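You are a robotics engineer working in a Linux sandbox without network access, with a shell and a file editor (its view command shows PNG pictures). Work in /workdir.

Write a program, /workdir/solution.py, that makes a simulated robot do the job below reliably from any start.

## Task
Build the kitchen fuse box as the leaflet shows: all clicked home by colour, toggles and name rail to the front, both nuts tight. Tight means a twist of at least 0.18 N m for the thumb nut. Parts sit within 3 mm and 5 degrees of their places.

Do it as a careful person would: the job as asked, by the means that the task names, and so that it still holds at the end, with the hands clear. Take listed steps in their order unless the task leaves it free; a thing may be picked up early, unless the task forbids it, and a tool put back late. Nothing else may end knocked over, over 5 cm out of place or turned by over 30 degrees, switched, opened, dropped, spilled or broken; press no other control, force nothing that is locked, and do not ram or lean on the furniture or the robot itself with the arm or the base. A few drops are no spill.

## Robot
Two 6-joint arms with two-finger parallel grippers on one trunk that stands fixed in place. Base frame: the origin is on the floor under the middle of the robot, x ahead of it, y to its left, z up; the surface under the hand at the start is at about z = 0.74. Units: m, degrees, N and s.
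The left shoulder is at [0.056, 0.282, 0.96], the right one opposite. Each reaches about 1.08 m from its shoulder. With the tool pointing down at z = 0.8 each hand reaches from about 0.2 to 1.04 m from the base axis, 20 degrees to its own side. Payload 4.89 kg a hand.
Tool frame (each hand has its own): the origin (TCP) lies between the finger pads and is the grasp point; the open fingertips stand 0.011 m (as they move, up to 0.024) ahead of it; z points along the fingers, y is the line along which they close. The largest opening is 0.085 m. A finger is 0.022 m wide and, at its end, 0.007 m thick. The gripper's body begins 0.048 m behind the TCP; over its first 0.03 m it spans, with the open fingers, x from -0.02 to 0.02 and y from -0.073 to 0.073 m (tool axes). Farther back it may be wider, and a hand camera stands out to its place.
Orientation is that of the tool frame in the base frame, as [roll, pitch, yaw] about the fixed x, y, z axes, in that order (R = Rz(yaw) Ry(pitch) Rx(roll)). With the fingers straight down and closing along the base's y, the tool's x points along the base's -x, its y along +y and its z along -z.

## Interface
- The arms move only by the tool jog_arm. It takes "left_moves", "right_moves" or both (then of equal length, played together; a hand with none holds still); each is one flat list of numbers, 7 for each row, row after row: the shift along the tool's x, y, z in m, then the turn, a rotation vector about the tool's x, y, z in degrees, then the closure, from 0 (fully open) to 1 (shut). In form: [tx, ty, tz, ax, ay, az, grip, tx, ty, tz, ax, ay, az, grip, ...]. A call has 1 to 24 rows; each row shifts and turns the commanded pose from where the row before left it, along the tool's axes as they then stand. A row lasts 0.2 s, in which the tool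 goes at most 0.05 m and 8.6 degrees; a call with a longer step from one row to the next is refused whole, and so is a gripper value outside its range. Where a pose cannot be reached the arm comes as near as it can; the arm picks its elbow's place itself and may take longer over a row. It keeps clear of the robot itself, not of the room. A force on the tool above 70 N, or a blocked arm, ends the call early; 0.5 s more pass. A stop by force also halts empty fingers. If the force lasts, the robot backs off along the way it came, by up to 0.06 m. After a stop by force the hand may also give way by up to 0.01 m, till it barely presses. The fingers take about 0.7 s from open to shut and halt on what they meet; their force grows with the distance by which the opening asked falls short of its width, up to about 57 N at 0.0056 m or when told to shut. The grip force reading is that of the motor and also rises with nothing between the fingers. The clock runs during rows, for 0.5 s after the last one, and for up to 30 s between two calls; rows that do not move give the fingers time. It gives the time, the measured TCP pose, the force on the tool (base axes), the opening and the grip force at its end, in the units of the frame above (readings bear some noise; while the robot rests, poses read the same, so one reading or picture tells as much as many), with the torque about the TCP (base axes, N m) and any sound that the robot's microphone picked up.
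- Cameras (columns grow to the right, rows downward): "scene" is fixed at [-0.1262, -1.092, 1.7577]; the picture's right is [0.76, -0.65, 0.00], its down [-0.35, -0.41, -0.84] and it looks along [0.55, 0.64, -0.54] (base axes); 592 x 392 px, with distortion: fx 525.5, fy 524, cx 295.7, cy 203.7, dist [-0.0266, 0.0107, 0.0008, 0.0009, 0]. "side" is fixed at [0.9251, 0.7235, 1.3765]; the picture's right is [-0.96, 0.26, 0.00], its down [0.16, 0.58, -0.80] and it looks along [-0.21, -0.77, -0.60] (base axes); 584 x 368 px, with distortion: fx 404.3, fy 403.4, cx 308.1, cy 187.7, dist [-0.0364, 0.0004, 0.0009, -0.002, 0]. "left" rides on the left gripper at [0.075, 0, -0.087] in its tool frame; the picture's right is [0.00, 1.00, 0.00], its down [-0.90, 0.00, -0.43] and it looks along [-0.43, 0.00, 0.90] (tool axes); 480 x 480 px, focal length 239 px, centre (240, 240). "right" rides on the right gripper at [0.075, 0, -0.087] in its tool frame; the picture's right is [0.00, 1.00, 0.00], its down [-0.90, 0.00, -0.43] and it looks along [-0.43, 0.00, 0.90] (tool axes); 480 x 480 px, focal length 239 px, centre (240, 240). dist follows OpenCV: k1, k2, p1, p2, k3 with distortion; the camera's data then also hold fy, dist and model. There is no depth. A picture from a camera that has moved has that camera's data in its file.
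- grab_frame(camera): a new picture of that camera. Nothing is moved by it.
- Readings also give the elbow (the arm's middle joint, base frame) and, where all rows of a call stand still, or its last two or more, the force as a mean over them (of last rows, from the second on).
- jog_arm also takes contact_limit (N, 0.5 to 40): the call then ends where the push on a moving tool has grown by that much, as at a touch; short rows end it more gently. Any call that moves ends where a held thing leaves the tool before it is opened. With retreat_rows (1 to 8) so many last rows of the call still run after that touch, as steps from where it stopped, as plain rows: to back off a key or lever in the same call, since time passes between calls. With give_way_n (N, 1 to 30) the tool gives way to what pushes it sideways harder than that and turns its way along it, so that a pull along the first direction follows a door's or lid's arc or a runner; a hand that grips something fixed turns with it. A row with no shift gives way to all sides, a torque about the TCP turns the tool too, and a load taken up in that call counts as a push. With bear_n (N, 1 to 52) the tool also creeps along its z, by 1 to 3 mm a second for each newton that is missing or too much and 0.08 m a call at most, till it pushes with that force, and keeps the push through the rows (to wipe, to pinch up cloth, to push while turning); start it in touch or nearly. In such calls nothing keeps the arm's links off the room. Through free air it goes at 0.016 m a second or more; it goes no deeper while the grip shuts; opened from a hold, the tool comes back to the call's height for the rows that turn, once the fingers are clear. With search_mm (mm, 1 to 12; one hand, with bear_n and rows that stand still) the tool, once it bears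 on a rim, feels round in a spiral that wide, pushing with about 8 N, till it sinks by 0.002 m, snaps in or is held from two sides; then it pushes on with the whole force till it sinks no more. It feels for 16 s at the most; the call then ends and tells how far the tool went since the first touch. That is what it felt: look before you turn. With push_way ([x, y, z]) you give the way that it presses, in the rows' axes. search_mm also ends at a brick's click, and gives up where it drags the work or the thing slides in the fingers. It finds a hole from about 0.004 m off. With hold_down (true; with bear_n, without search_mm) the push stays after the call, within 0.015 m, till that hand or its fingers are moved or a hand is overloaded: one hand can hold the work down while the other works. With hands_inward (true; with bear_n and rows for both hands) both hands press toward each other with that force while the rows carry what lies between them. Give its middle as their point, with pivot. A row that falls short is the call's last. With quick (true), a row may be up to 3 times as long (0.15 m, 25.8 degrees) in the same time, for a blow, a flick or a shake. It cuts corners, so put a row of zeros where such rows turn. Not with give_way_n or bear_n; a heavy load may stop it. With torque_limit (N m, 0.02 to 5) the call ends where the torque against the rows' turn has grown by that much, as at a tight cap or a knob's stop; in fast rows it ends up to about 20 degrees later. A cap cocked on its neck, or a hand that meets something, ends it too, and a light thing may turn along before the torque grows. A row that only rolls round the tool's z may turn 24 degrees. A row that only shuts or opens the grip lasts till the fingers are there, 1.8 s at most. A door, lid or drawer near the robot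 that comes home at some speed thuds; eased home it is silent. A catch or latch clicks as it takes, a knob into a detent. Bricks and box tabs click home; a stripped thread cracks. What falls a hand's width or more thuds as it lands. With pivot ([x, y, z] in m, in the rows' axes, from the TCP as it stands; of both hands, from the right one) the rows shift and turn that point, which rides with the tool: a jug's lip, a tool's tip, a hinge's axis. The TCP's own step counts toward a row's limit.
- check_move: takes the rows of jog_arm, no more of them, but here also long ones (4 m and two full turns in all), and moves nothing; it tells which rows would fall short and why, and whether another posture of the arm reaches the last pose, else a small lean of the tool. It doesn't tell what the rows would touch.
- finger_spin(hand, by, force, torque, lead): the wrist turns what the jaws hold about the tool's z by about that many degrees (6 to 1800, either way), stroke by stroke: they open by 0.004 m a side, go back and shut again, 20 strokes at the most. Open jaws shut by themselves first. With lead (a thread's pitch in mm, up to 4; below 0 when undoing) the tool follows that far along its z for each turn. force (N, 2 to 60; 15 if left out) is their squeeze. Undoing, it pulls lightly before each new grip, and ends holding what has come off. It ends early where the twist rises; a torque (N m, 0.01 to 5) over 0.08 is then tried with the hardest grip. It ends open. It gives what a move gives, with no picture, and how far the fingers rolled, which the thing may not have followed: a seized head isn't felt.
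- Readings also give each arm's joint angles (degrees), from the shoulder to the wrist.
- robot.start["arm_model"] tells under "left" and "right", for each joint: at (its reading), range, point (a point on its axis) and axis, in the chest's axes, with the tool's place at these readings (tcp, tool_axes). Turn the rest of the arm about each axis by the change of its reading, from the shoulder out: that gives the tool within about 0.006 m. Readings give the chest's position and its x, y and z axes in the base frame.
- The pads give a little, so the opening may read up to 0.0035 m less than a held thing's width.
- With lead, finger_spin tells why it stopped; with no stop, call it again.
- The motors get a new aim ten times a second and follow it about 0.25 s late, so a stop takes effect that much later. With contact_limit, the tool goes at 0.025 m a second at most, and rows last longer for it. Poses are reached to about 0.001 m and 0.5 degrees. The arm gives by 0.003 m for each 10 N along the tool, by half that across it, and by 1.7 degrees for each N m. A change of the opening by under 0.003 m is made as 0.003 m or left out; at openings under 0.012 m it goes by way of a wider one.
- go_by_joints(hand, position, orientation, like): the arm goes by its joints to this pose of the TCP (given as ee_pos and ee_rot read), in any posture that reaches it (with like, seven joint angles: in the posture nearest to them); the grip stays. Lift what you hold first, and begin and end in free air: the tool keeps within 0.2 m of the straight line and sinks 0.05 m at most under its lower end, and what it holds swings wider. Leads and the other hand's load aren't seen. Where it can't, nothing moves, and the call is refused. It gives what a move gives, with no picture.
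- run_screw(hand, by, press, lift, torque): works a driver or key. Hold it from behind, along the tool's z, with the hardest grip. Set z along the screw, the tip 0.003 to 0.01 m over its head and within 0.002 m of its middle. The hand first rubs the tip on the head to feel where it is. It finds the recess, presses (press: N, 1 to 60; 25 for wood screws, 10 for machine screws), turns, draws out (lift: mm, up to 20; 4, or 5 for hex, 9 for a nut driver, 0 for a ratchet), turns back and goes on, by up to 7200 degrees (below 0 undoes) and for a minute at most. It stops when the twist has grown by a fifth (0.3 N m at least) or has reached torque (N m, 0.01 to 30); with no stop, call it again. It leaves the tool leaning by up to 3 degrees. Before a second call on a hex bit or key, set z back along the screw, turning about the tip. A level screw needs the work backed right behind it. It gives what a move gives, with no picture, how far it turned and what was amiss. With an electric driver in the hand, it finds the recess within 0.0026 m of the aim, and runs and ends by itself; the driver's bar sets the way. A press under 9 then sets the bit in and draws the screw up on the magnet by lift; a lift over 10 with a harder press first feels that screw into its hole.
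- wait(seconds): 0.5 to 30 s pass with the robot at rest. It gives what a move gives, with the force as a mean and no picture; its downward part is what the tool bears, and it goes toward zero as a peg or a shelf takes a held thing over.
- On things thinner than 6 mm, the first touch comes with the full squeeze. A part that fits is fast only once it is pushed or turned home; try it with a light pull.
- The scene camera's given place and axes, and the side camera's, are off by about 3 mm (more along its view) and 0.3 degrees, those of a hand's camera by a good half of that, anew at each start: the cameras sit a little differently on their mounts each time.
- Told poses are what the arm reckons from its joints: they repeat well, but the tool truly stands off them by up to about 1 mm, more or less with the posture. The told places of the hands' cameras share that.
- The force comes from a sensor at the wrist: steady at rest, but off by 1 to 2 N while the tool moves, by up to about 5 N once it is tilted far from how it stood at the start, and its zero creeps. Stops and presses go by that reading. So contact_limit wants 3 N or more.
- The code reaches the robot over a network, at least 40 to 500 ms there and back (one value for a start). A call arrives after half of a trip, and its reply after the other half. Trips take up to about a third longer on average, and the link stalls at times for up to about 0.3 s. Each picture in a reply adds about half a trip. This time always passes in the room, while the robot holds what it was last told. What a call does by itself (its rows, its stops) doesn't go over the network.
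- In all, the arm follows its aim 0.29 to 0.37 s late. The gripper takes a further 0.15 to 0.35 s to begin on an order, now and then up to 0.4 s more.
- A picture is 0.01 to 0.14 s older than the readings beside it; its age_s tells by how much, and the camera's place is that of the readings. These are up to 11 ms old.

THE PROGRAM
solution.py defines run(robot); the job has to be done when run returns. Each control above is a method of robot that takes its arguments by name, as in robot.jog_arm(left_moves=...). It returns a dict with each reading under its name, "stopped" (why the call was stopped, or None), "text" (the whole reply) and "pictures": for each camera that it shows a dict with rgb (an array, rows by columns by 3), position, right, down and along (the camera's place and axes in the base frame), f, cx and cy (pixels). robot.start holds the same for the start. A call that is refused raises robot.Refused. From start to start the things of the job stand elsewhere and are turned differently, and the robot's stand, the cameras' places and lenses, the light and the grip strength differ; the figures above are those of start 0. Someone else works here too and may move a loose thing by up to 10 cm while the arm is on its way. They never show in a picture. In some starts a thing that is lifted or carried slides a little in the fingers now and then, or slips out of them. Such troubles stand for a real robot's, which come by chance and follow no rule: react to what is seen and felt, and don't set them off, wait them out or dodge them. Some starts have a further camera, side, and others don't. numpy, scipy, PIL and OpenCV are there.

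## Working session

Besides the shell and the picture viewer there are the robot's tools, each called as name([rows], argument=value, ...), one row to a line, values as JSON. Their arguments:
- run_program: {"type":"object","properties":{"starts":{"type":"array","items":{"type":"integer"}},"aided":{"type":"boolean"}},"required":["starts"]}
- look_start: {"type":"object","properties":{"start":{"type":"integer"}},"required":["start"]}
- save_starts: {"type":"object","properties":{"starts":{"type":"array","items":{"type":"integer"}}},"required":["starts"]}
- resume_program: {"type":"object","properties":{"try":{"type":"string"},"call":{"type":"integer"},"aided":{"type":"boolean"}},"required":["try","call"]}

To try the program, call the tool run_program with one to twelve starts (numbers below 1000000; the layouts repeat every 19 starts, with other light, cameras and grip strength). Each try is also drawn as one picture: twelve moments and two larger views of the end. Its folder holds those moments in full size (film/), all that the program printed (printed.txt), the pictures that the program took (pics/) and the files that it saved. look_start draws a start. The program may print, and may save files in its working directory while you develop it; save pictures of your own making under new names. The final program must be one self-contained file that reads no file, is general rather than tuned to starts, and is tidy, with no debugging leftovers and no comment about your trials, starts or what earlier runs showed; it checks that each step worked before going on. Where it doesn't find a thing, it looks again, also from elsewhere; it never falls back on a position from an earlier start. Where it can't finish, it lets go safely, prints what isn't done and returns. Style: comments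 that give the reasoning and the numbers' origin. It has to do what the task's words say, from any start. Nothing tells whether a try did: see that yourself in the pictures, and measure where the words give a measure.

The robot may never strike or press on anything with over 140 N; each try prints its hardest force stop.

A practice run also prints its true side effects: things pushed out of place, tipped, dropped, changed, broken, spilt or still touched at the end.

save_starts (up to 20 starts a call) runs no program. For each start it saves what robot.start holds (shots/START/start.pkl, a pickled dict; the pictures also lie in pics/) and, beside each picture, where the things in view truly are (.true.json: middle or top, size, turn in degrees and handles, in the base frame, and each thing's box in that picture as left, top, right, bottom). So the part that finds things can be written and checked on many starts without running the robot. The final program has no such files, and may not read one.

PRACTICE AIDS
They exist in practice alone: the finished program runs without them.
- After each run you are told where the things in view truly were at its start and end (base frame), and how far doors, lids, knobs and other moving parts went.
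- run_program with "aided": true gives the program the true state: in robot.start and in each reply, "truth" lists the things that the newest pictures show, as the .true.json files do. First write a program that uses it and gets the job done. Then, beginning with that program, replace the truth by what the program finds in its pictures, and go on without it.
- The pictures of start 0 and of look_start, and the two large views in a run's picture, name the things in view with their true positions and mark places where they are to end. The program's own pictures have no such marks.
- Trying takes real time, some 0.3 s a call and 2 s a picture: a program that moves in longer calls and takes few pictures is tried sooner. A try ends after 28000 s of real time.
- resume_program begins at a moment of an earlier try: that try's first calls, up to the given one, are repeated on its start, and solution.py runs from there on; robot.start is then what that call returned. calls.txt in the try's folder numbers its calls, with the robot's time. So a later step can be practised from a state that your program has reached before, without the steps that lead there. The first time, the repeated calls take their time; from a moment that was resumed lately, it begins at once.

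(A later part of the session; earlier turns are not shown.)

```bash
cd /workdir; cat src/d_motion.py src/f_plan.py
```

```text
# ---------------------------------------------------------------------------------------------------- moving

ROW_LENGTH, ROW_TURN = 47.0, 8.3  # a little under what a row allows


class Trouble(Exception):
    """Something went otherwise than planned; it calls for a new look and another try."""


class Changed(Trouble):
    """Things are not as they were seen; the plan itself was not at fault."""


class GiveUp(Exception):
    """The job cannot be finished."""


def between(a, b, step):
    """The poses for rows of at most that length on the straight way from a to b, b included."""
    vector = turn_of(b[:3, :3] @ a[:3, :3].T)
    count = int(max(apart(a, b)[0] / step, np.linalg.norm(vector) / ROW_TURN)) + 1
    return [pose(a[:3, 3] + s * (b[:3, 3] - a[:3, 3]), turn(s * vector) @ a[:3, :3]) for s in np.arange(1, count + 1) / count]


def by_joints(side, start, goal, length, angle):
    """Postures on the way on which all joints turn evenly, at most that far apart; goal included, start not."""
    first, last = joints_for(side, start), joints_for(side, goal)
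    distance, turning = apart(start, goal)
    count = int(max(distance / length, turning / angle, np.abs(last - first).max() / angle / 1.5)) + 1
    while True:
        postures = [posture(side, first + (last - first) * s) for s in np.arange(count + 1) / count]
        steps = np.array([apart(a[0], b[0]) for a, b in zip(postures, postures[1:])]).max(0) / (length, angle)
        if steps.max() <= 1:
            return postures[1:]
        count = int(count * steps.max()) + 1


def raised(side, tool, points, level):
    """The tool lifted till all its points are above a level, and drawn in if the arm is too short up there."""
    tool = shifted(tool, max(0, level - apply(tool, points)[:, 2].min()) * Z)
    for _ in range(12):
        if in_range(joints_for(side, tool), 0.5):
            return tool
        tool = shifted(tool, 15 * unit((SHOULDER * mirror(side) - tool[:3, 3]) * (1, 1, 0)))
    return None


def room_at(obstacles, tool, balls, points, enough=25.0):
    """The free room round the hand's points and the arm's links; the links, being less well known, need 5 more."""
    return min(obstacles.clearance(apply(tool, points), enough=enough), obstacles.clearance(balls[:, :3], balls[:, 3] + 5, enough))


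def route(side, start, goal, points, obstacles):
    """The lowest direct way from one pose to another that keeps clear of things, as a pose for each row.

    Fast rows cut corners, so 16 mm of room are asked for, except close to an end that has less itself.
    """
    ends = [(end, room_at(obstacles, *posture(side, joints_for(side, end)), points)) for end in (start, goal)]
    best, best_lack = None, np.inf
    for height in (-100, 70, 125, 190, 290):
        stops = [start] + [raised(side, end, points, MAT + height) for end in (start, goal)] + [goal]
        if any(stop is None for stop in stops):
            continue
        legs, lack = [(a, b) for a, b in zip(stops, stops[1:]) if max(apart(a, b)) > 0.01], 0
        for tool, balls in itertools.chain.from_iterable(by_joints(side, a, b, 22, 8) for a, b in legs):
            wanted = min(16, *(room - 1 + 0.12 * apart(end, tool)[0] for end, room in ends))
            lack = max(lack, wanted - room_at(obstacles, tool, balls, points))
            if lack >= best_lack:
                break
        if lack < best_lack:
            best, best_lack = legs, lack
        if lack <= 0:
            break
    if best_lack > 8:
        raise Trouble("there is no free way for the %s hand" % side)
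    # A still row at each corner lets the arm catch up.
    return [tool for a, b in best for tool in [tool for tool, _ in by_joints(side, a, b, ROW_LENGTH, ROW_TURN)] + [b]] or [goal]


class Chart:
    """The table from above, for carrying a part the way on which a fall would do least harm: low over bare ground
    and away from the edges. Places are those of the part's centre, on a grid of 10 mm in the box's frame.
    """

    SIDES, BELOW = 13, 20  # the room that is kept; a part may slide down by 10 mm unnoticed
    RIM = 50  # the heights are charted every 5 mm, and this many steps farther out for the hand
    LOW, SIZE = np.array([-410, -390]), np.array([83, 62])

    def __init__(self, side, site, obstacles, points, centre):
        self.side, self.site, self.points, self.centre = side, site, points - centre, centre
        fine = self.LOW + 5 * (np.indices(2 * (self.SIZE + self.RIM)).transpose(1, 2, 0) - self.RIM)
        self.tops = obstacles.tops(fine @ site[:2, :2].T + site[:2, 3], self.SIDES) + self.BELOW - self.SIDES
        self.cells = self.LOW + 10 * np.indices(self.SIZE).transpose(1, 2, 0)
        x, y = self.cells.transpose(2, 0, 1)
        self.edge = np.maximum(0, 1 - np.minimum(410 - np.abs(x), np.minimum(y + 390, 240 - y)) / 90)

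    def tools(self, places, heights, rotation):
        tools = np.tile(pose(-rotation @ self.centre, rotation), (*np.shape(heights), 1, 1))
        tools[..., :2, 3] += places @ self.site[:2, :2].T + self.site[:2, 3]
        tools[..., 2, 3] += heights
        return tools

    def layer(self, rotations):
        """For the hand in all of some orientations: the least height at each cell, and the risk of being there."""
        points = np.vstack([self.points @ (self.site[:3, :3].T @ rotation).T for rotation in rotations])
        points = points[np.argsort(points[:, 2])]
        steps, lowest = np.unique(np.round(points[:, :2] / 5).clip(-self.RIM, self.RIM).astype(int) + self.RIM, axis=0, return_index=True)
        heights = np.full(self.SIZE, MAT + TABLE + self.BELOW - points[0, 2])
        for (i, j), z in zip(steps, points[lowest, 2]):
            np.maximum(heights, self.tops[i:i + 2 * self.SIZE[0]:2, j:j + 2 * self.SIZE[1]:2] - z, out=heights)
        risks = 1 + np.maximum(0, heights + points[0, 2] - MAT - self.BELOW) / 15 + 6 * self.edge
        for rotation in rotations:
            risks[~reachable(self.side, self.tools(self.cells, heights, rotation), 0.6)] = 1e4
        return heights, risks

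    def along(self, grid, places):
        return grid[tuple(np.round((places - self.LOW) / 10).clip(0, self.SIZE - 1).astype(int).T)]

    def spread(self, tool):
        """All ways from a pose in its own orientation: the sum of the risk to each cell, and the way to a cell."""
        heights, risks = self.layer([tool[:3, :3]])
        first, index = apply(inverse(self.site) @ tool, self.centre)[:2], np.arange(risks.size).reshape(risks.shape)
        pairs = [(index[1:], index[:-1], 10), (index[:, 1:], index[:, :-1], 10), (index[1:, 1:], index[:-1, :-1], 14), (index[1:, :-1], index[:-1, 1:], 14)]
        a, b, length = np.hstack([(a.ravel(), b.ravel(), np.full(a.size, length)) for a, b, length in pairs])
        graph = sparse.csr_matrix((length * (risks.flat[a] + risks.flat[b]) / 2, (a, b)), shape=(risks.size,) * 2)
        sums, parents = dijkstra(graph, False, self.along(index, first), True)

        def way_to(cell, last_height):
            chain = [cell]
            while parents[chain[0]] >= 0:
                chain.insert(0, parents[chain[0]])
            places, corners = np.vstack([first, self.cells.reshape(-1, 2)[chain]]), [0]
            spent = np.r_[0, sums[chain]]
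            while corners[-1] < len(chain):  # the longest straight stretch that is about as safe
                i = corners[-1]
                corners.append(next(j for j in range(len(chain), i, -1) if j == i + 1 or self.along(risks, np.linspace(places[i], places[j], 150)).mean()
                                    * np.linalg.norm(places[j] - places[i]) < 1.02 * (spent[j] - spent[i]) + 8))
            legs = [np.linspace(a, b, int(np.linalg.norm(b - a) / 27) + 2) for a, b in zip(places[corners], places[corners[1:]])]
            rows = np.vstack(legs)  # each corner comes twice, which makes a still row
            needs = np.array([self.along(heights, np.linspace(a, b, 6)).max() for a, b in zip(rows, rows[1:])])
            needs = np.maximum(np.r_[apply(tool, self.centre)[2], needs], np.r_[needs, last_height])
            covered = np.r_[0, np.cumsum(np.linalg.norm(np.diff(rows, axis=0), axis=1))]
            return list(self.tools(rows, (needs - 1.3 * np.abs(covered - covered[:, None])).max(1), tool[:3, :3]))

        return sums, way_to

    def way(self, start, goal):
        """The poses from one pose to another, with the turn between them made where it is safest."""
        rotations = [start[:3, :3]] + [tool[:3, :3] for tool, _ in by_joints(self.side, start, goal, 1e4, ROW_TURN - 1)]
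        heights, risks = self.layer(rotations)
        (before, way_there), (after, way_back) = self.spread(start), self.spread(goal)
        cell = (before + after + 27 * len(rotations) * risks.ravel()).argmin()
        there, back = way_there(cell, heights.flat[cell]), way_back(cell, heights.flat[cell])
        ends = [apply(way[-1], self.centre)[2] for way in (there, back)]
        turning = [self.tools(self.cells.reshape(-1, 2)[cell], z, rotation) for z, rotation in zip(np.linspace(*ends, len(rotations)), rotations)]
        stops = [start] + there + turning + back[::-1] + [goal, goal]
        return [tool for a, b in zip(stops, stops[1:]) for tool in between(a, b, ROW_LENGTH)]


class Arm:
    """One arm and its latest readings. Moves start from the measured pose, so that errors do not add up."""

    def __init__(self, robot, side):
        self.robot, self.side = robot, side
        self.closure = 0.0  # as last ordered
        self.mount = CAMERA  # the camera's true place in the tool's frame
        self.load, self.hold, self.width = None, None, 0  # the part in the fingers, its pose in the tool's frame, its width
        self.heard = ""
        self.read(robot.start)

    def read(self, reply):
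        rotation = Rotation.from_euler("xyz", reply[self.side + "_ee_rot"], degrees=True).as_matrix()
        self.locate(pose(np.multiply(reply[self.side + "_ee_pos"], 1000), rotation))
        self.force = np.array(reply.get(self.side + "_mean force", reply[self.side + "_contact_force"]), float)
        self.torque = np.array(reply[self.side + "_moment"], float)
        self.opening = 1000 * reply[self.side + "_opening"]
        self.heard += "".join(line for line in reply["text"].splitlines() if line.startswith("heard"))

    def locate(self, tool):
        self.tool = tool
        if self.load is not None:
            self.load.frame = tool @ self.hold

    def clicked(self):
        return "snap" in self.heard or "click" in self.heard

    def points(self):
        """Points all over the hand and its load, in the tool's frame."""
        points = hand_points(round(self.opening))
        return points if self.load is None else np.vstack([points, apply(self.hold, self.load.kind.bulk.edge_points)])

    def send(self, rows, **options):
        """Plays rows of shift, turn and closure. Returns why they ended early, or None."""
        rows = np.array(rows, float) / (1000, 1000, 1000, 1, 1, 1, 1)
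        for i in range(0, len(rows), 24):
            reply = self.robot.jog_arm(**{self.side + "_moves": rows[i:i + 24].ravel().tolist()}, **options)
            self.read(reply)
            if self.load is not None and self.opening < self.width - 4:
                name, self.load = self.load.kind.name, None
                raise Changed("the %s has left the fingers" % name)
            if "out of reach" in reply["text"]:
                log('   REACH', [l for l in reply["text"].splitlines() if "reach" in l], joints_for(self.side, self.tool))  #D
                raise Trouble("the %s hand has fallen short" % self.side)
            if reply["stopped"]:
                return reply["stopped"]
        return None

    def follow(self, path, **options):
        """Goes through poses that lie a row apart at most."""
        steps = [inverse(a) @ b for a, b in zip([self.tool] + path, path)]
        return self.send([[*step[:3, 3], *turn_of(step), self.closure] for step in steps], **options)

    def line(self, goal, step=ROW_LENGTH, **options):
        return self.follow(between(self.tool, goal, step), **options)

    def shift(self, by, step=6, **options):
        """Moves the commanded pose, which under load runs ahead of the measured one."""
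        count = int(np.linalg.norm(by) / step) + 1
        return self.send([[*(self.tool[:3, :3].T @ by / count), 0, 0, 0, self.closure]] * count, **options)

    def rest(self, **options):
        """Stands still for two rows, which gives the force as a mean."""
        return self.send([[0, 0, 0, 0, 0, 0, self.closure]] * 2, **options)

    def set_opening(self, opening):
        self.closure = float(np.clip(1 - opening / OPEN, 0, 1))
        self.send([[0, 0, 0, 0, 0, 0, self.closure]])

    def travel(self, goal, obstacles, site, opening=None):
        """Goes to a pose through free air; empty fingers take up their new opening on the way."""
        points, path = self.points(), None
        if self.load is not None:
            path = Chart(self.side, site, obstacles, points, apply(self.hold, self.load.kind.centre)).way(self.tool, goal)
            links = (posture(self.side, joints)[1] for joints in joints_for(self.side, np.array(path)))
            if not reachable(self.side, np.array(path), 0.2).all() or any(obstacles.clearance(balls[:, :3], balls[:, 3]) < 6 for balls in links):
                path = None
            log('   carry', path and (len(path), round(max(apply(t @ self.hold, self.load.kind.bulk.corners)[:, 2].min() for t in path) - MAT)))  #D
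        elif opening is not None:
            points, self.closure = np.vstack([points, hand_points(round(opening))]), 1 - opening / OPEN
        stopped = self.follow(path or route(self.side, self.tool, goal, points, obstacles))
        if stopped:
            raise Trouble("the %s hand was stopped on its way: %s" % (self.side, stopped))


def leaning(leans, headings, rolls):
    """Tool orientations: fingers down, rolled, then leant toward each heading."""
    return np.array([turn(lean * (turn(heading * Z) @ X)) @ turn(roll * Z) @ DOWN
                     for lean in leans for heading in (headings if lean else [0]) for roll in rolls])


VIEWS = leaning((0, 12, 24, 36, 48), range(0, 360, 45), range(0, 360, 30))


def effort(arm, joints):
    """How much the arm has to move to get to these joint angles, in degrees of the slowest joint."""
    return np.abs(joints - joints_for(arm.side, arm.tool)).max(-1)


def view_of(arm, obstacles, target, distance, way=-Z):
    """A pose, with its cost, in which the camera sees a point clear of the fingers and about along a way.

    What the hand leaves free of the picture is wider than high, so its width should lie along the board.
    """
    tools = np.tile(np.eye(4), (len(VIEWS), 1, 1))
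    tools[:, :3, :3] = VIEWS
    sights = VIEWS @ turn(-9 * Y) @ Z  # toward the middle of what the hand leaves free
    tools[:, :3, 3] = target - distance * sights - VIEWS @ CAMERA[:3, 3]
    joints = joints_for(arm.side, tools)
    costs = 6 * np.degrees(np.arccos(np.clip(sights @ way, -1, 1))) + 260 * np.abs(VIEWS[:, 0, 1]) + effort(arm, joints)
    costs[~reachable(arm.side, tools, 2)] = np.inf
    for i in np.argsort(costs)[:60]:
        if costs[i] < np.inf and room_at(obstacles, *posture(arm.side, joints[i]), hand_points(round(OPEN))) > 20:
            return costs[i], tools[i]
    return np.inf, None


# ---------------------------------------------------------------------------------------------------- planning
# A part is moved by a grasp that suits both where it lies and where it is to go. Costs are in rough points: a
# grasp from straight above on a broad face costs about 10, a lean of 45 degrees 18 more, a change of hands 30.

STANDOFF = 60  # the hand comes in along its fingers from this far; from there the part is in the picture's middle
RETREAT = 30  # and goes back at least this far when it has let go
HOVER = 22  # a part is lifted and set down straight over this height


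class Grasps:
    """The ways to pinch a kind of part: tool poses in the part's frame, with width, cost and number of the zone."""

    def __init__(self, kind):
        self.kind, self.by_tilt, tools, facts = kind, {}, [], []
        for zone, (axis, low, high) in enumerate(kind.zones):
            size, middle, y = np.subtract(high, low), np.add(low, high) / 2, np.eye(3)[axis]
            width, counts = size[axis], np.where(y, 1, np.ceil(size / 1.5))
            cells = np.array(list(itertools.product(*[((np.arange(n) + 0.5) / n - 0.5) * s for n, s in zip(counts, size)])))
            for angle in range(0, 360, 10):
                z = turn(angle * y) @ np.roll(y, 1)
                x, reach = np.cross(y, z), np.abs(z) @ size / 2
                depths = np.arange(3, min(2 * reach, 33) + 0.1, 1.5)
                sides, tips = (a.reshape(-1, 1) for a in np.meshgrid((0, -4, 4, -8, 8, -14, 14, -21, 21), depths - reach))
                covered = (np.abs(cells @ x - sides) < 11) & (cells @ z < tips) & (cells @ z > tips - 37.5)
                area = covered.mean(1) * size.prod() / width
                # Weight and push turn a part in the fingers the more, the farther from the pads' patch they act.
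                lever = middle + covered @ cells / np.maximum(covered.sum(1, keepdims=True), 1) - kind.centre
                cost = 2500 / np.maximum(area, 1) + 0.7 * np.abs(lever @ x) + 0.15 * np.abs(lever @ z) + 0.2 * np.abs(sides[:, 0])
                ends = middle + sides * x + tips * z
                corners = np.array([a * x + b * y for a in (-11, 0, 11) for b in (-width / 2 - 3, width / 2 + 3)])
                free = kind.bulk.distance((ends[:, None] + corners).reshape(-1, 3)).reshape(len(ends), -1).min(1) > 1.4
                for i in np.flatnonzero(free & (area >= 60)):
                    tools += [pose(ends[i] - reach_of_tips(width) * z, np.stack([s * x, s * y, z], 1)) for s in (1, -1)]
                    facts += [(width, cost[i], zone)] * 2
        self.tools, (self.widths, self.costs, self.zones) = np.array(tools), np.array(facts).T
        if kind.round:
            copies = [pose(rotation=turn(yaw * Z)) for yaw in range(0, 180, 30)]
            self.tools = np.concatenate([copy @ self.tools for copy in copies])
            self.widths, self.costs, self.zones = (np.tile(a, len(copies)) for a in (self.widths, self.costs, self.zones))

    def skewed(self, frame, yaw, tilt):
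        """The grasps, turned about the fingertips: round the vertical, and so that one finger stands higher."""
        tools, reach = frame @ self.tools, reach_of_tips(self.widths)[:, None]
        tips = tools[:, :3, 3] + reach * tools[:, :3, 2]
        tools[:, :3, :3] = turn(yaw * Z) @ tools[:, :3, :3] @ turn(tilt * X)
        tools[:, :3, 3] = tips - reach * tools[:, :3, 2]
        return inverse(frame) @ tools

    def costs_at(self, frame):
        """What each grasp's lean costs when the part lies in a pose; inf where the hand would meet the ground."""
        up = tuple(frame[2, :3].round(3))
        if up not in self.by_tilt:
            upward, lowest = np.array([*up, 0]) @ self.tools, np.empty(len(self.tools))
            for width in np.unique(self.widths):
                points, same = hand_points(round(width)), self.widths == width
                lowest[same] = (upward[same, :3] @ points[ConvexHull(points).vertices].T).min(1) + upward[same, 3]
            leans = np.degrees(np.arccos(np.clip(-upward[:, 2], -1, 1)))
            free = (lowest > (self.kind.bulk.corners @ up).min() + 1.3) & (leans < 82)
            self.by_tilt[up] = np.where(free, 0.3 * leans + 0.02 * np.maximum(leans - 30, 0) ** 2, np.inf)
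        return self.by_tilt[up]

    def righting_costs(self, frames, uprights):
        """For each of some poses, about what it costs to bring the part from there into any upright one, in the open."""
        costs = self.costs + self.costs_at(frames[0]) + self.costs_at(uprights[0])
        usable = np.argsort(costs)[:400]
        tools = [np.array(poses)[:, None] @ self.tools[usable] for poses in (frames, uprights)]
        reached = [reachable(side, tools[0], 1.5) & reachable(side, tools[1], 1.5).any(0) for side in ("left", "right")]
        return np.where(np.any(reached, 0), costs[usable], np.inf).min(1)


grasps_of = functools.lru_cache(maxsize=None)(Grasps)


def lean_of(tools):
    return np.degrees(np.arccos(np.clip(-tools[..., 2, 2], -1, 1)))


def backed(tool, by):
    return shifted(tool, -by * tool[:3, 2])


def hand_room(side, kind, frame, grasp, width, obstacles, offsets, margins, retreat):
    """The least room round the hand as it takes or leaves a part, and the opening to do that with.

    Shut, the hand moves by the offsets. Open by one of the margins, it moves back along its fingers by the retreat.
    """
    tool, room = frame @ grasp, 6.0
    for stop in [tool] + [shifted(tool, offset) for offset in offsets] + [backed(tool, retreat / 2), backed(tool, retreat)]:
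        joints = joints_for(side, stop)
        room = min(room, room_at(obstacles, *posture(side, joints), hand_points(round(width)), 6)) if in_range(joints, 0.8) else 0
        if room < 1.3:
            return 0, None
    best = (0, None)
    for margin in margins:
        opening = min(OPEN, round(width + margin))
        points = hand_points(opening)
        # The part's own edges are tested against the hand too: a corner could hide between the hand's points.
        own = min(kind.bulk.distance(apply(grasp, points)).min(), hand_shape(opening).distance(apply(inverse(grasp), kind.bulk.edge_points)).min())
        open_room = min(room, 2 * own, *(obstacles.clearance(apply(backed(tool, by), points), enough=6) for by in range(0, retreat + 1, 10)))
        if open_room > best[0] + 0.5:
            best = (open_room, opening)
        if open_room >= room:
            break
    return best if best[0] >= 1.3 else (0, None)


@functools.lru_cache(maxsize=None)
def hand_shape(opening):
    return Shape(hand_solids(opening) + CAMERA_BODY, spacing=50)


@dataclasses.dataclass
class Move:
    arm: Arm
    part: "Part"
    approach: np.ndarray  # the tool's pose in the part's frame before the fingers shut
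    grasp: np.ndarray  # and after
    width: float
    target: np.ndarray  # the part's pose at the end
    opening: float  # of the fingers before they take the part
    release: float  # and after they have let go
    seats: bool  # whether the target is the part's place in the box
    cost: float


# Where no hand can come square to a part, it comes askew, and the shutting fingers turn the part.
SKEWS = sorted(itertools.product((0, -10, 10, -20, 20, -32, 32, -45, 45), (0, -10, 10, -20, 20)),
               key=lambda skew: abs(skew[0]) + 1.5 * abs(skew[1]))[1:]


def best_move(arms, busy, part, targets, obstacles, box, unrest, skew):
    """The cheapest move of a part to one of the targets, each a pose and its cost; None if there is none.

    box: its pose, if the targets are the part's place in it. unrest: how much chance is mixed into the costs, so
    that a failed try is not simply repeated.
    """
    kind, grasps, seats, entry = part.kind, grasps_of(part.kind), box is not None, [HOVER * Z]
    if seats:
        entry = np.vstack([np.linspace(*kind.entry[:2], 6), kind.entry[2:]]) @ box[:3, :3].T

    def postures(side, tools):
        return joints_for(side, tools), reachable(side, tools)

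    chance = np.random.default_rng(unrest)
    costs = grasps.costs + grasps.costs_at(part.frame) + unrest * chance.random(len(grasps.costs))
    # Askew, the pads meet a part at places that lie apart; more than 26 mm would take those off the pads.
    approaches = grasps.skewed(part.frame, *skew)
    costs[grasps.widths * np.sin(np.radians(np.hypot(skew[0], 3 * skew[1]).clip(0, 90))) > 26] = np.inf
    if seats:
        # The push that clicks a part home should come along the fingers; a nut needs the tool on its axis.
        leans = lean_of(grasps.tools)
        fitting = (leans < 1) & (np.abs(grasps.tools[:, :2, 3]).max(1) < 0.1) if kind.round else leans < 31
        costs = np.where(fitting & (grasps.zones == 0), costs + 2 * leans, np.inf)
    options = []
    for a, arm in enumerate(arms):
        usable = np.flatnonzero(costs < np.inf)
        first, reached = postures(arm.side, part.frame @ approaches[usable])
        usable, first = usable[reached], first[reached]
        for t, (target, extra) in enumerate(targets):
            at_target = grasps.costs_at(target) + extra + unrest * chance.random()
            both_ends = at_target[usable] < np.inf
            chosen, start = usable[both_ends], first[both_ends]
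            last, reached = postures(arm.side, target @ grasps.tools[chosen])
            total = (costs[chosen] + at_target[chosen] + (0 if arm is busy else 30)
                     + 0.03 * effort(arm, start) + 0.04 * np.abs(last - start).max(1))
            options.append(np.c_[total, np.full(len(chosen), a), np.full(len(chosen), t), chosen][reached])
    options = np.vstack(options)
    best, best_cost, taking, tests = None, np.inf, {}, 0
    for cost, a, t, i in options[np.argsort(options[:, 0])]:
        if cost >= best_cost or tests > (2500 if best is None else 150):
            break
        arm, target, approach, grasp, width = arms[int(a)], targets[int(t)][0], approaches[int(i)], grasps.tools[int(i)], grasps.widths[int(i)]
        if (a, i) not in taking:
            taking[a, i] = hand_room(arm.side, kind, part.frame, approach, width, obstacles, (HOVER / 2 * Z, HOVER * Z),
                                     (16, 9, 26, 38) if any(skew) else (16, 9), STANDOFF)
            tests += 1
        if taking[a, i][0]:
            leaving = hand_room(arm.side, kind, target, grasp, width, obstacles, entry, (10, 5), RETREAT)
            tests += 1
            cost += 30 / taking[a, i][0] + 30 / max(leaving[0], 1e-9) - 10
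            if leaving[0] and cost < best_cost:
                best, best_cost = Move(arm, part, approach, grasp, width, target, taking[a, i][1], leaving[1], seats, cost), cost
                best.facts = str(skew) + ' cost %.0f tests %d/%d room %.1f %.1f zone %d' % (cost, tests, len(options), taking[a, i][0], leaving[0], grasps.zones[int(i)])  #D
    return best
```

```bash
cd /workdir; cat src/e_vision.py
```

```text
# ---------------------------------------------------------------------------------------------------- seeing
# Things are found in two stages: templates of their view from above are run over the picture, then each good
# match is fitted by its edges and judged by how well its edges and colours agree with the picture.

SEEN, SURE = 0.45, 0.62  # scores from which a part counts as found, and as needing no better explanation


def tint(rgb):
    """Log brightness and two log colour ratios, which do not change with the amount of light."""
    log = np.log(np.maximum(rgb, 0) + 8)
    return np.stack([log.mean(-1), log[..., 0] - log[..., 1], log[..., 2] - log[..., 1]], -1)


def likeness(seen, expected):
    """From 0 to 1, how like an expected tint a seen one is. Shade and glare change hue least and brightness most."""
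    size = np.linalg.norm(expected[..., 1:], axis=-1)
    way, change = unit(expected[..., 1:] + 1e-6), seen - expected
    along = (change[..., 1] * way[..., 0] + change[..., 2] * way[..., 1]) / (0.11 + 0.3 * size)
    across = (change[..., 1] * way[..., 1] - change[..., 2] * way[..., 0]) / (0.11 + 0.1 * size)
    return np.exp(-0.5 * (along ** 2 + across ** 2 + (change[..., 0] / 0.42) ** 2))


def trace(scene, origin, ways):
    """For rays into a scene of (shape, pose): the distance, colour and normal at the first hit, and whose it is."""
    depth, owner = np.full(len(ways), 1e5), np.full(len(ways), -1)
    colour, normal = np.tile(np.array(COLOURS["table"], float), (len(ways), 1)), np.zeros((len(ways), 3))
    for i, (shape, frame) in enumerate(scene):
        start, local = apply(inverse(frame), origin), ways @ frame[:3, :3]
        middle = shape.middle - start
        near = np.flatnonzero(middle @ middle - (local @ middle) ** 2 < shape.radius ** 2)
        if len(near):
            reach, face = shape.cast(start, local[near])
            first = reach < depth[near]
            near, face = near[first], face[first]
            depth[near], owner[near] = reach[first], i
            colour[near], normal[near] = shape.colours[shape.solid_of[face]], shape.normals[face] @ frame[:3, :3].T
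    return depth, colour, normal, owner


def shaded(colour, normal):
    """The light comes from above: upright faces show about three quarters as bright."""
    return colour * (0.75 + 0.25 * np.maximum(normal[:, 2:], 0))


class Picture:
    """A hand camera's picture, evened out for light, with the camera's pose and the part that the hand leaves free."""

    def __init__(self, shot, mount, opening):
        axes = Rotation.from_matrix(np.stack([shot["right"], shot["down"], shot["along"]], 1)).as_matrix()
        self.tool = pose(np.multiply(shot["position"], 1000), axes) @ inverse(CAMERA)
        self.camera = self.tool @ mount
        self.eye = self.camera[:3, 3]
        self.focal, self.centre = shot["f"], np.array([shot["cx"], shot["cy"]]) - 0.5
        self.free = np.ones(shot["rgb"].shape[:2], np.uint8)
        for corners, _ in hand_solids(opening)[:9]:
            cv2.fillConvexPoly(self.free, cv2.convexHull(self.project(apply(self.tool, corners)).astype(np.int32)), 0)
        self.free = cv2.erode(self.free, np.ones((5, 5), np.uint8), borderValue=0)
        # Table, plate, cover and paper are all light grey, and some of them fill a part of every picture.
        rgb = shot["rgb"].astype(np.float32)
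        samples = cv2.blur(rgb, (3, 3))[::4, ::4][self.free[::4, ::4] > 0]
        tints = tint(samples)
        pale = np.linalg.norm(tints[:, 1:], axis=1) < 0.3
        pale &= tints[:, 0] > np.percentile(tints[:, 0], 95) - 0.5
        self.rgb = rgb * (np.float32((176, 180, 178)) / np.median(samples[pale] if pale.any() else samples, axis=0))
        self.smooth = cv2.GaussianBlur(self.rgb, (0, 0), 0.8)

    def project(self, points):
        local = apply(inverse(self.camera), points)
        return self.focal * local[:, :2] / np.maximum(local[:, 2:], 5) + self.centre

    def rays(self, pixels):
        return unit(np.c_[(pixels - self.centre) / self.focal, np.ones(len(pixels))]) @ self.camera[:3, :3].T

    def shows(self, pixels):
        column, row = np.clip(np.round(pixels), 0, np.subtract(self.free.shape[::-1], 1)).astype(int).T
        return self.free[row, column] > 0

    @staticmethod
    def sample(image, pixels):
        pixels = pixels.astype(np.float32)
        return cv2.remap(image, pixels[..., 0], pixels[..., 1], cv2.INTER_CUBIC, borderMode=cv2.BORDER_REPLICATE)

    def crossings(self, points, ways):
        """For points on edges: their pixels, the edges' normals in the picture, and pixels per mm across the edge."""
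        pixels = self.project(points)
        along = unit(self.project(points + 0.5 * ways) - pixels)
        normals = np.c_[-along[:, 1], along[:, 0]]
        gain = np.stack([dot(self.project(points + 0.1 * axis) - pixels, normals) for axis in np.eye(3)], 1) / 0.1
        return pixels, normals, gain

    def steps(self, pixels, normals, contrast, reach):
        """Looks across each edge for steps in colour: where they are, to a fraction of a pixel, and how clear (1 is plain).

        Where a strong contrast is expected, only steps that go the expected way count.
        """
        offsets = np.arange(-reach - 1.5, reach + 1.6, 0.5)
        along = normals[:, ::-1] * (1, -1)
        line = pixels[:, None] + offsets[:, None] * normals[:, None]
        colours = sum(self.sample(self.rgb, line + side * along[:, None]) for side in (-1.5, -0.5, 0.5, 1.5)) / 4
        change = colours[:, 4:] - colours[:, :-4] + colours[:, 3:-1] - colours[:, 1:-3]
        strong = np.linalg.norm(contrast, axis=1, keepdims=True) > 0.45
        slope = np.where(strong, dot(change, unit(contrast)[:, None]), np.linalg.norm(change, axis=2))
        before, peak, after = slope[:, :-2], slope[:, 1:-1], slope[:, 2:]
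        place = offsets[3:-3] + 0.25 * np.clip((before - after) / np.minimum(before - 2 * peak + after, -1e-6), -1, 1)
        level = colours[:, 3:-3].mean(2) + 25
        return place, np.where((peak >= before) & (peak > after), np.maximum(peak / level - 0.07, 0) / 0.3, 0)


def most_met(clearness, effects, reach):
    """Of several trial moves, given by how far each shifts every edge, how well each lands the edges on steps."""
    met = cv2.dilate(clearness.astype(np.float32), np.ones((1, 5)))
    index = np.clip(np.round(2 * (effects + reach)), 0, met.shape[1] - 1).astype(int)
    return met[np.arange(len(met))[:, None], index].mean(0)


def find_mount(shot):
    """The camera's place on the hand, from the light strips on the sides of the open fingers; the nominal one if unclear.

    Each strip lies between a dark pad and a dark finger, so its long edges show on any background. Its rear end
    and the pad's tip show in most lights. A mark is a point, the way of its edge and the way to the lighter side.
    """
    inner, outer, rear = 43.75, 48.85, -26.5
    marks = [((11, side * y, z), Z, side * np.sign(47 - y) * Y) for side in (-1, 1) for y in (inner, outer) for z in range(-24, -6, 2)]
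    marks += [((11, side * y, rear), Y, Z) for side in (-1, 1) for y in np.linspace(inner + 1.5, outer - 1.5, 9)]
    marks += [((x, side * OPEN / 2, 11), X, Z) for side in (-1, 1) for x in np.linspace(-6, 6, 9)]
    points, ways, inward = np.array(marks, float).transpose(1, 0, 2)
    picture, mount = Picture(shot, CAMERA, OPEN), CAMERA
    for reach in (16, 2):
        picture.camera = picture.tool @ mount
        pixels, normals, gain = picture.crossings(apply(picture.tool, points), ways @ picture.tool[:3, :3].T)
        gain = gain @ picture.tool[:3, :3]
        place, clearness = picture.steps(pixels, normals, np.sign(dot(gain, inward))[:, None] * np.ones(3), reach)
        trials = np.array(list(itertools.product(np.linspace(-0.3, 0.3, 21) * reach, repeat=3)))
        shift = trials[most_met(np.tanh(clearness / 2), -gain @ trials.T, reach).argmax()] * (reach > 2)
        for tolerance in (2, 1, 0.5):
            trust = np.tanh(clearness) / (1 + ((place + (gain @ shift)[:, None]) / tolerance) ** 2) ** 2
            misses, weights = place[np.arange(len(place)), trust.argmax(1)], np.sqrt(trust.max(1))
            shift = np.linalg.lstsq(-gain * weights[:, None], misses * weights, rcond=None)[0]
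        mount = shifted(mount, shift)
    return mount if weights[:36].mean() > 0.6 and weights[36:].mean() > 0.4 else CAMERA


def outline(picture, shape, frame, scene):
    """The edge points of a shape that should show in the picture, with the contrast expected across each."""
    points, ways = apply(frame, shape.edge_points), shape.edge_ways @ frame[:3, :3].T
    distance = np.linalg.norm(points - picture.eye, axis=1)
    chosen = np.flatnonzero(picture.shows(picture.project(points)) & (np.abs(dot(ways, points - picture.eye)) < 0.93 * distance))
    chosen = chosen[::len(chosen) // 700 + 1]
    pixels, normals, _ = picture.crossings(points[chosen], ways[chosen])
    sides = np.vstack([pixels + offset * normals for offset in (-0.25, 0.25, -1.5, 1.5)])
    depth, colour, normal, _ = trace([(shape, frame)] + scene, picture.eye, picture.rays(sides))
    depth, colour = depth.reshape(4, -1), np.log(shaded(colour, normal) + 8).reshape(4, -1, 3)
    normal = normal.reshape(4, -1, 3)
    contrast = colour[1] - colour[0]
    real = (np.abs(contrast).max(1) > 0.02) | (dot(normal[0], normal[1]) < 0.85) | (np.abs(depth[0] - depth[1]) > 4)
    alone = (np.abs(colour[2:] - colour[:2]).max((0, 2)) < np.maximum(0.1, 0.4 * np.abs(contrast).max(1)))
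    keep = (np.abs(depth[:2].min(0) - distance[chosen]) < 0.012 * distance[chosen]) & real & alone
    return chosen[keep], contrast[keep]


def evidence(picture, shape, frame, chosen, contrast, span, axes):
    """For chosen edge points: the steps near each, how each point shifts as the shape moves, and what it is worth.

    The last result is where each point's step lies if the whole shape has shifted in the picture so as to meet most.
    """
    points, middle = apply(frame, shape.edge_points[chosen]), apply(frame, shape.middle)
    pixels, normals, gain = picture.crossings(points, shape.edge_ways[chosen] @ frame[:3, :3].T)
    place, clearness = picture.steps(pixels, normals, contrast, span)
    clearness = np.tanh(clearness) * np.clip(np.linalg.norm(contrast, axis=1, keepdims=True) / 0.6, 0.3, 1)
    effect = np.c_[gain @ axes, np.radians(np.cross(points - middle, gain) @ axes)]
    # A point is good to about 0.5 pixels, and all points of one edge share an error of about 0.3.
    _, edge, lengths = np.unique(shape.ends[chosen] @ (1, 10000), return_inverse=True, return_counts=True)
    worth = 1 / (0.5 ** 2 + lengths[edge] * 0.3 ** 2)
    shifts = np.array(list(itertools.product(np.arange(-span, span + 0.1), repeat=2)))
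    votes = most_met(clearness * worth[:, None], normals @ shifts.T, span) * (1 - 0.08 * (shifts ** 2).sum(1) / span ** 2)
    return place, clearness, effect, worth, normals @ shifts[votes.argmax()]


def fit(pictures, shape, frame, scene, spread, reach=5, axes=np.eye(3)):
    """Moves a shape till its edges lie on those in the pictures.

    spread: how far the given pose may be off, along and about the axes. reach: the same in pixels.
    """
    moved = np.zeros(6)
    for stage, span in enumerate((reach, 3, 2)):
        if stage < 2:
            outlines = [(picture, *outline(picture, shape, frame, scene)) for picture in pictures]
        found = [evidence(picture, shape, frame, chosen, contrast, span, axes) for picture, chosen, contrast in outlines if len(chosen) >= 12]
        if not found:
            break
        place, clearness, effect, worth, shift = map(np.concatenate, zip(*found))
        expected, each = shift * (stage == 0), np.arange(len(place))  # the shift keeps parallel edges from being mixed up
        for tolerance in ((2.5, 2, 1.5, 1), (1.5, 1, 0.7), (0.7, 0.5))[stage]:
            trust = clearness / (1 + ((place - expected[:, None]) / tolerance) ** 2) ** 2
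            best = trust.argmax(1)
            weights = trust[each, best] * worth
            change = np.linalg.solve(effect.T * weights @ effect + np.diag(np.power(spread, -2.0)),
                                     effect.T @ (weights * place[each, best]) - moved / np.square(spread))
            expected = effect @ change
        moved += change
        frame = shifted(turned(frame, axes @ change[3:], apply(frame, shape.middle)), axes @ change[:3])
    return frame


def agreement(picture, kind, frame, scene):
    """How well a picture bears out a pose, from 0 to 1, and which share of the part it shows."""
    shape = kind.shape
    corners = picture.project(apply(frame, shape.corners))
    low, high = np.maximum(corners.min(0), -200), np.minimum(corners.max(0), 700)
    chosen, contrast = outline(picture, shape, frame, scene)
    if len(chosen) < 12:
        return 0.0, 0.0
    grid = np.stack(np.meshgrid(*np.linspace(low, high, 34).T), -1).reshape(-1, 2)
    depth, colour, normal, owner = trace([(kind.plain, frame)], picture.eye, picture.rays(grid))
    own = np.flatnonzero(owner == 0)
    seen = own[picture.shows(grid[own]) & (trace(scene, picture.eye, picture.rays(grid[own]))[0] > depth[own] - 1)]
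    if len(seen) < 12:
        return 0.0, 0.0
    # Each material has its say, so that a toggle or a brass strip on the wrong side tells.
    alike = likeness(tint(picture.sample(picture.smooth, grid[seen][None])[0]), tint(shaded(colour[seen], normal[seen])))
    _, material, counts = np.unique(colour[seen] @ (1, 1e3, 1e6), return_inverse=True, return_counts=True)
    colours = np.exp(np.average(np.log(0.01 + np.bincount(material, alike) / counts), weights=np.sqrt(counts)))
    pixels, normals, _ = picture.crossings(apply(frame, shape.edge_points[chosen]), shape.edge_ways[chosen] @ frame[:3, :3].T)
    place, clearness = picture.steps(pixels, normals, contrast, 2)
    edges = np.average((np.minimum(1, 2 * clearness) * np.exp(-0.5 * (place / 0.8) ** 2)).max(1),
                       weights=np.clip(np.linalg.norm(contrast, axis=1) / 0.6, 0.15, 1))
    return edges * np.sqrt(colours), len(seen) / len(own)


Sighting = collections.namedtuple("Sighting", "score share frame")


def judged(pictures, kind, frame, scene):
    """A pose with its agreement in some pictures; each counts by the share of the part that it shows."""
    scores, shares = np.array([agreement(picture, kind, frame, scene) for picture in pictures]).T
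    return Sighting(scores @ shares / max(shares.sum(), 1e-9), shares.mean(), frame)


def fitted(pictures, kind, frame, scene, *limits):
    return judged(pictures, kind, fit(pictures, kind.shape, frame, scene, *limits), scene)


CELL, LEVEL, WAYS = 2.5, 5.0, 12  # the template search's steps: mm across, mm up, and edge directions per half turn


def spread_out(points, count):
    """The indices of that many points, each as far as can be from those before it."""
    chosen, distance = [], np.full(len(points), np.inf)
    for _ in range(count):
        chosen.append(distance.argmax())
        distance = np.minimum(distance, np.linalg.norm(points - points[chosen[-1]], axis=1))
    return np.array(chosen)


@functools.lru_cache(maxsize=None)
def template(kind, stance):
    """What shows of a part from straight above: 40 edge points with their headings, and 40 coloured points."""
    frame, eye = kind.stances[stance], 1e4 * Z
    scene = [(kind.plain, frame)]
    points, ways = apply(frame, kind.plain.edge_points), kind.plain.edge_ways @ frame[:3, :3].T
    sides = [trace(scene, eye, unit(points + s * np.cross(Z, ways) - eye)) for s in (-1.2, 1.2)]
    heights = [np.where(owner == 0, eye[2] - depth, -5) for depth, _, _, owner in sides]
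    differ = (np.abs(sides[0][1] - sides[1][1]).max(1) > 35) | (np.minimum(*heights) < 0)
    edges = np.flatnonzero(differ & (np.abs(np.maximum(*heights) - points[:, 2]) < 3) & (np.abs(ways[:, 2]) < 0.8))
    edges = edges[spread_out(points[edges], 40)]
    grid = np.random.default_rng(0).uniform(points.min(0), points.max(0), (1200, 3)) * (1, 1, 0)
    depth, colour, _, owner = trace(scene, eye, unit(grid - eye))
    grid, colour = (eye + unit(grid - eye) * depth[:, None])[owner == 0], colour[owner == 0]
    materials, material, counts = np.unique(colour, axis=0, return_inverse=True, return_counts=True)
    # Strong colours and small patches get more than their share, as they tell most.
    shares = np.sqrt(counts) * (0.5 + np.linalg.norm(tint(materials)[:, 1:], axis=1))
    faces = [(point, tuple(materials[i])) for i, count in enumerate(np.floor(40 * shares / shares.sum()).astype(int)) if count
             for point in grid[material == i][spread_out(grid[material == i][:3 * count], count)]]
    return points[edges], np.degrees(np.arctan2(ways[edges, 1], ways[edges, 0])), faces


class Overhead:
    """A picture as seen from straight above, level by level, between two corners in x and y."""

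    def __init__(self, picture, low, high, floor):
        self.picture, self.low, self.floor = picture, np.array(low[:2]), floor
        self.size = tuple(int(n) for n in np.subtract(high[:2], low[:2]) // CELL + 1)
        blur = max(0.5, 0.4 * CELL * picture.focal / abs(picture.eye[2] - floor))
        self.source = np.dstack([tint(cv2.GaussianBlur(picture.rgb, (0, 0), blur)), picture.free])
        self.layers, self.maps = {}, {}

    def layer(self, level):
        """At one height: the tints, what is hidden, and the edges' strength and doubled direction."""
        if level not in self.layers:
            picture = self.picture
            corner = np.array([*self.low, self.floor + level * LEVEL])
            to_camera = picture.camera[:3, :3].T @ np.stack([CELL * X, CELL * Y, corner - picture.eye], 1)
            lens = np.array([[picture.focal, 0, picture.centre[0]], [0, picture.focal, picture.centre[1]], [0, 0, 1]])
            flat = cv2.warpPerspective(self.source, lens @ to_camera, self.size, flags=cv2.INTER_LINEAR | cv2.WARP_INVERSE_MAP)
            ahead = np.add.outer(to_camera[2, 1] * np.arange(self.size[1]), to_camera[2, 0] * np.arange(self.size[0])) + to_camera[2, 2] > 0
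            hidden = cv2.erode(flat[..., 3] * ahead, np.ones((3, 3))) < 0.99
            dx, dy = (cv2.Sobel(flat[..., :3], cv2.CV_32F, *order, scale=0.25) for order in ((1, 0), (0, 1)))
            power = dot(dx, dx) + dot(dy, dy) + 1e-6
            self.layers[level] = flat[..., :3], hidden, np.tanh(power / 0.02), (dot(dy, dy) - dot(dx, dx)) / power, -2 * dot(dx, dy) / power
        return self.layers[level]

    def map(self, level, what):
        """From 0 to 3, how well each cell suits an edge (what: its direction's number) or a face (what: its colour)."""
        if (level, what) not in self.maps:
            tints, hidden, strength, cosine, sine = self.layer(level)
            if isinstance(what, tuple):
                suits = likeness(tints, tint(np.float32(what)))
            else:
                along = np.maximum(np.float32(np.cos(2 * np.pi * what / WAYS)) * cosine + np.float32(np.sin(2 * np.pi * what / WAYS)) * sine, 0)
                suits = cv2.dilate(strength * along ** 2, cv2.getStructuringElement(cv2.MORPH_CROSS, (3, 3)))
            suits = (3.49 * suits + 0.3).astype(np.uint8)
            suits[hidden] = 1
            self.maps[level, what] = np.pad(suits, 70)
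        return self.maps[level, what]

    def matches(self, kind, stance, count):
        """The poses at which a part in one stance matches best, each with its score from 0 to 1."""
        points, headings, faces = template(kind, stance)
        points = np.vstack([points] + [point for point, _ in faces])
        levels = np.round(points[:, 2] / LEVEL).astype(int).tolist()
        step = min(12, np.degrees(2.4 * CELL / np.linalg.norm(points[:, :2], axis=1).max()))
        yaws = [0] if kind.round and not stance else np.arange(0, 360, step)
        width, height = self.size
        best, best_yaw = np.zeros((height, width), np.uint8), np.zeros((height, width), np.uint8)
        for i, yaw in enumerate(yaws):
            cells = (np.round(points @ turn(yaw * Z).T / CELL).astype(int) + 70).tolist()
            whats = (np.round((headings + yaw) * WAYS / 180).astype(int) % WAYS).tolist() + [colour for _, colour in faces]
            total = np.zeros_like(best)
            for (x, y, _), level, what in zip(cells, levels, whats):
                total += self.map(level, what)[y:y + height, x:x + width]
            best_yaw[total > best] = i
            np.maximum(best, total, out=best)
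        found = []
        for _ in range(count):
            y, x = np.unravel_index(best.argmax(), best.shape)
            place = (*(self.low + CELL * np.array([x, y])), self.floor)
            found.append((best[y, x] / 3 / len(points), pose(place, turn(yaws[best_yaw[y, x]] * Z)) @ kind.stances[stance]))
            cv2.circle(best, (int(x), int(y)), int(0.35 * kind.shape.radius / CELL) + 3, 0, -1)
        return found


def ground_under(points, scene):
    """The height of the highest thing under (or over) each point."""
    above = points.mean(0) + 1e4 * Z
    ways = unit(points - above)
    return above[2] + ways[:, 2] * trace(scene, above, ways)[0]


def rested(picture, kind, frame, scene):
    """A pose moved along the line of sight, which keeps its look, till it stands on what is under it.

    The part's rim is left out, as it may seem to overlap a neighbour.
    """
    for _ in range(3):
        middle, points = apply(frame, kind.centre), apply(frame, kind.bulk.edge_points)
        if kind is BUSBAR and frame[2, 2] > 0.97:  # in its rest, it hangs by its flange
            points = apply(frame, list(itertools.product(range(-60, 61, 20), (-9, 0), [8])))
        points[:, :2] += (middle - points)[:, :2] * np.minimum(1, 3.5 / (np.linalg.norm((middle - points)[:, :2], axis=1, keepdims=True) + 1e-9))
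        rise = np.clip(np.percentile(ground_under(points, scene) - points[:, 2], 98), -40, 90)
        frame = shifted(frame, (middle - picture.eye) * rise / (middle - picture.eye)[2])
    return frame


def steady(kind, frame, scene):
    """Whether a part could stay in a flat pose: it tips unless there is ground round its centre."""
    ring = apply(frame, kind.centre) + 6 * np.array([X, Y, -X, -Y])
    return kind is BUSBAR or ground_under(ring, scene).min() > apply(frame, kind.bulk.corners)[:, 2].min() - 3


def lookalikes(kind, frame):
    """A pose, and those turned by half a turn that have the same outline but differ in a toggle, rail or strip."""
    middle, frames = apply(frame, kind.shape.middle), [frame]
    for axis in (frame[:3, 2], Z):
        other = turned(frame, 180 * axis, middle)
        if all(apart(known @ twin, other)[1] > 40 for known in frames for twin in kind.twins):
            frames.append(other)
    return frames


def best_of(sightings):
    return max(sightings, key=lambda sighting: sighting.score)


def levelled(kind, frame):
    """The nearest pose in which the part could lie on a level top."""
    ups = [twin[:3, :3].T @ rest[2, :3] for rest in kind.rests for twin in kind.twins]
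    up = frame[:3, :3] @ max(ups, key=lambda up: up @ frame[2, :3])
    return turned(frame, np.degrees(np.arccos(min(1, up[2]))) * unit(np.cross(up, Z)), apply(frame, kind.centre))


def fit_lying(pictures, kind, frame, scene, reach=5):
    """Fits a part that lies flat and about as posed, either way round.

    One picture tells little about distance and tilt, so these are taken from what the part lies on.
    """
    spread = (8, 8, 0.3, 0.2, 0.2, 0.01 if kind.round and abs(frame[2, 2]) > 0.9 else 8)
    start = rested(pictures[0], kind, levelled(kind, frame), scene)
    result = best_of(fitted(pictures, kind, other, scene, spread, reach) for other in lookalikes(kind, start))
    if result.score < SURE:  # it may have locked on to the wrong one of two parallel edges
        again = rested(pictures[0], kind, fit(pictures, kind.shape, start, scene, spread, 2 * reach), scene)
        result = best_of([result] + [fitted(pictures, kind, other, scene, spread, reach) for other in lookalikes(kind, again)])
    return result


def fit_leaning(pictures, kind, frame, scene):
    """Fits a part in any pose, which takes pictures from several sides. It is taken to lie flat if that suits them too."""
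    for reach in (9, 5):
        frame = fit(pictures, kind.shape, frame, scene, (8, 8, 8, 8, 8, 8), reach)
    leaning = best_of(fitted(pictures, kind, other, scene, (3, 3, 3, 4, 4, 4), 3) for other in lookalikes(kind, frame))
    flat = fit_lying(pictures, kind, leaning.frame, scene, 3) if leaning.score > 0.35 else leaning
    return flat if flat.score > 0.96 * leaning.score else leaning


def fit_held(picture, kind, frame, scene):
    """Fits a part between the pads, where it can only slide down and swing. It is taken to have stayed put unless
    the picture clearly says otherwise, as one picture tells little about a move along the line of sight.
    """
    axes, stiff = picture.tool[:3, :3], np.array((1, 1, 1, 1, 0.1, 0.01) if kind.round else 1)
    result = fitted([picture], kind, frame, scene, stiff * (0.5, 0.3, 0.5, 0.6, 1.5, 0.4), 4, axes)
    pads = apply(picture.tool, 15 * Z)
    starts = [shifted(turned(frame, swing * axes[:, 1], pads), -drop * Z) for swing in (0, -8, 8, -18, 18) for drop in (0, 5, 11)]
    others = [fitted([picture], kind, start, scene, stiff * (1.2, 0.3, 3, 0.8, 3, 0.4), 8, axes) for start in starts]
    other = best_of(other._replace(score=other.score / (1 + apart(frame, other.frame)[1] / 30)) for other in others)
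    log('   held %.2f other %.2f moved' % (result[0], other[0]), axes.T @ (result[2] - frame)[:3, 3], axes.T @ (other[2] - frame)[:3, 3], axes.T @ turn_of(other[2] @ inverse(frame)))  #D
    return other if other.score > 1.15 * result.score + 0.03 else result
```

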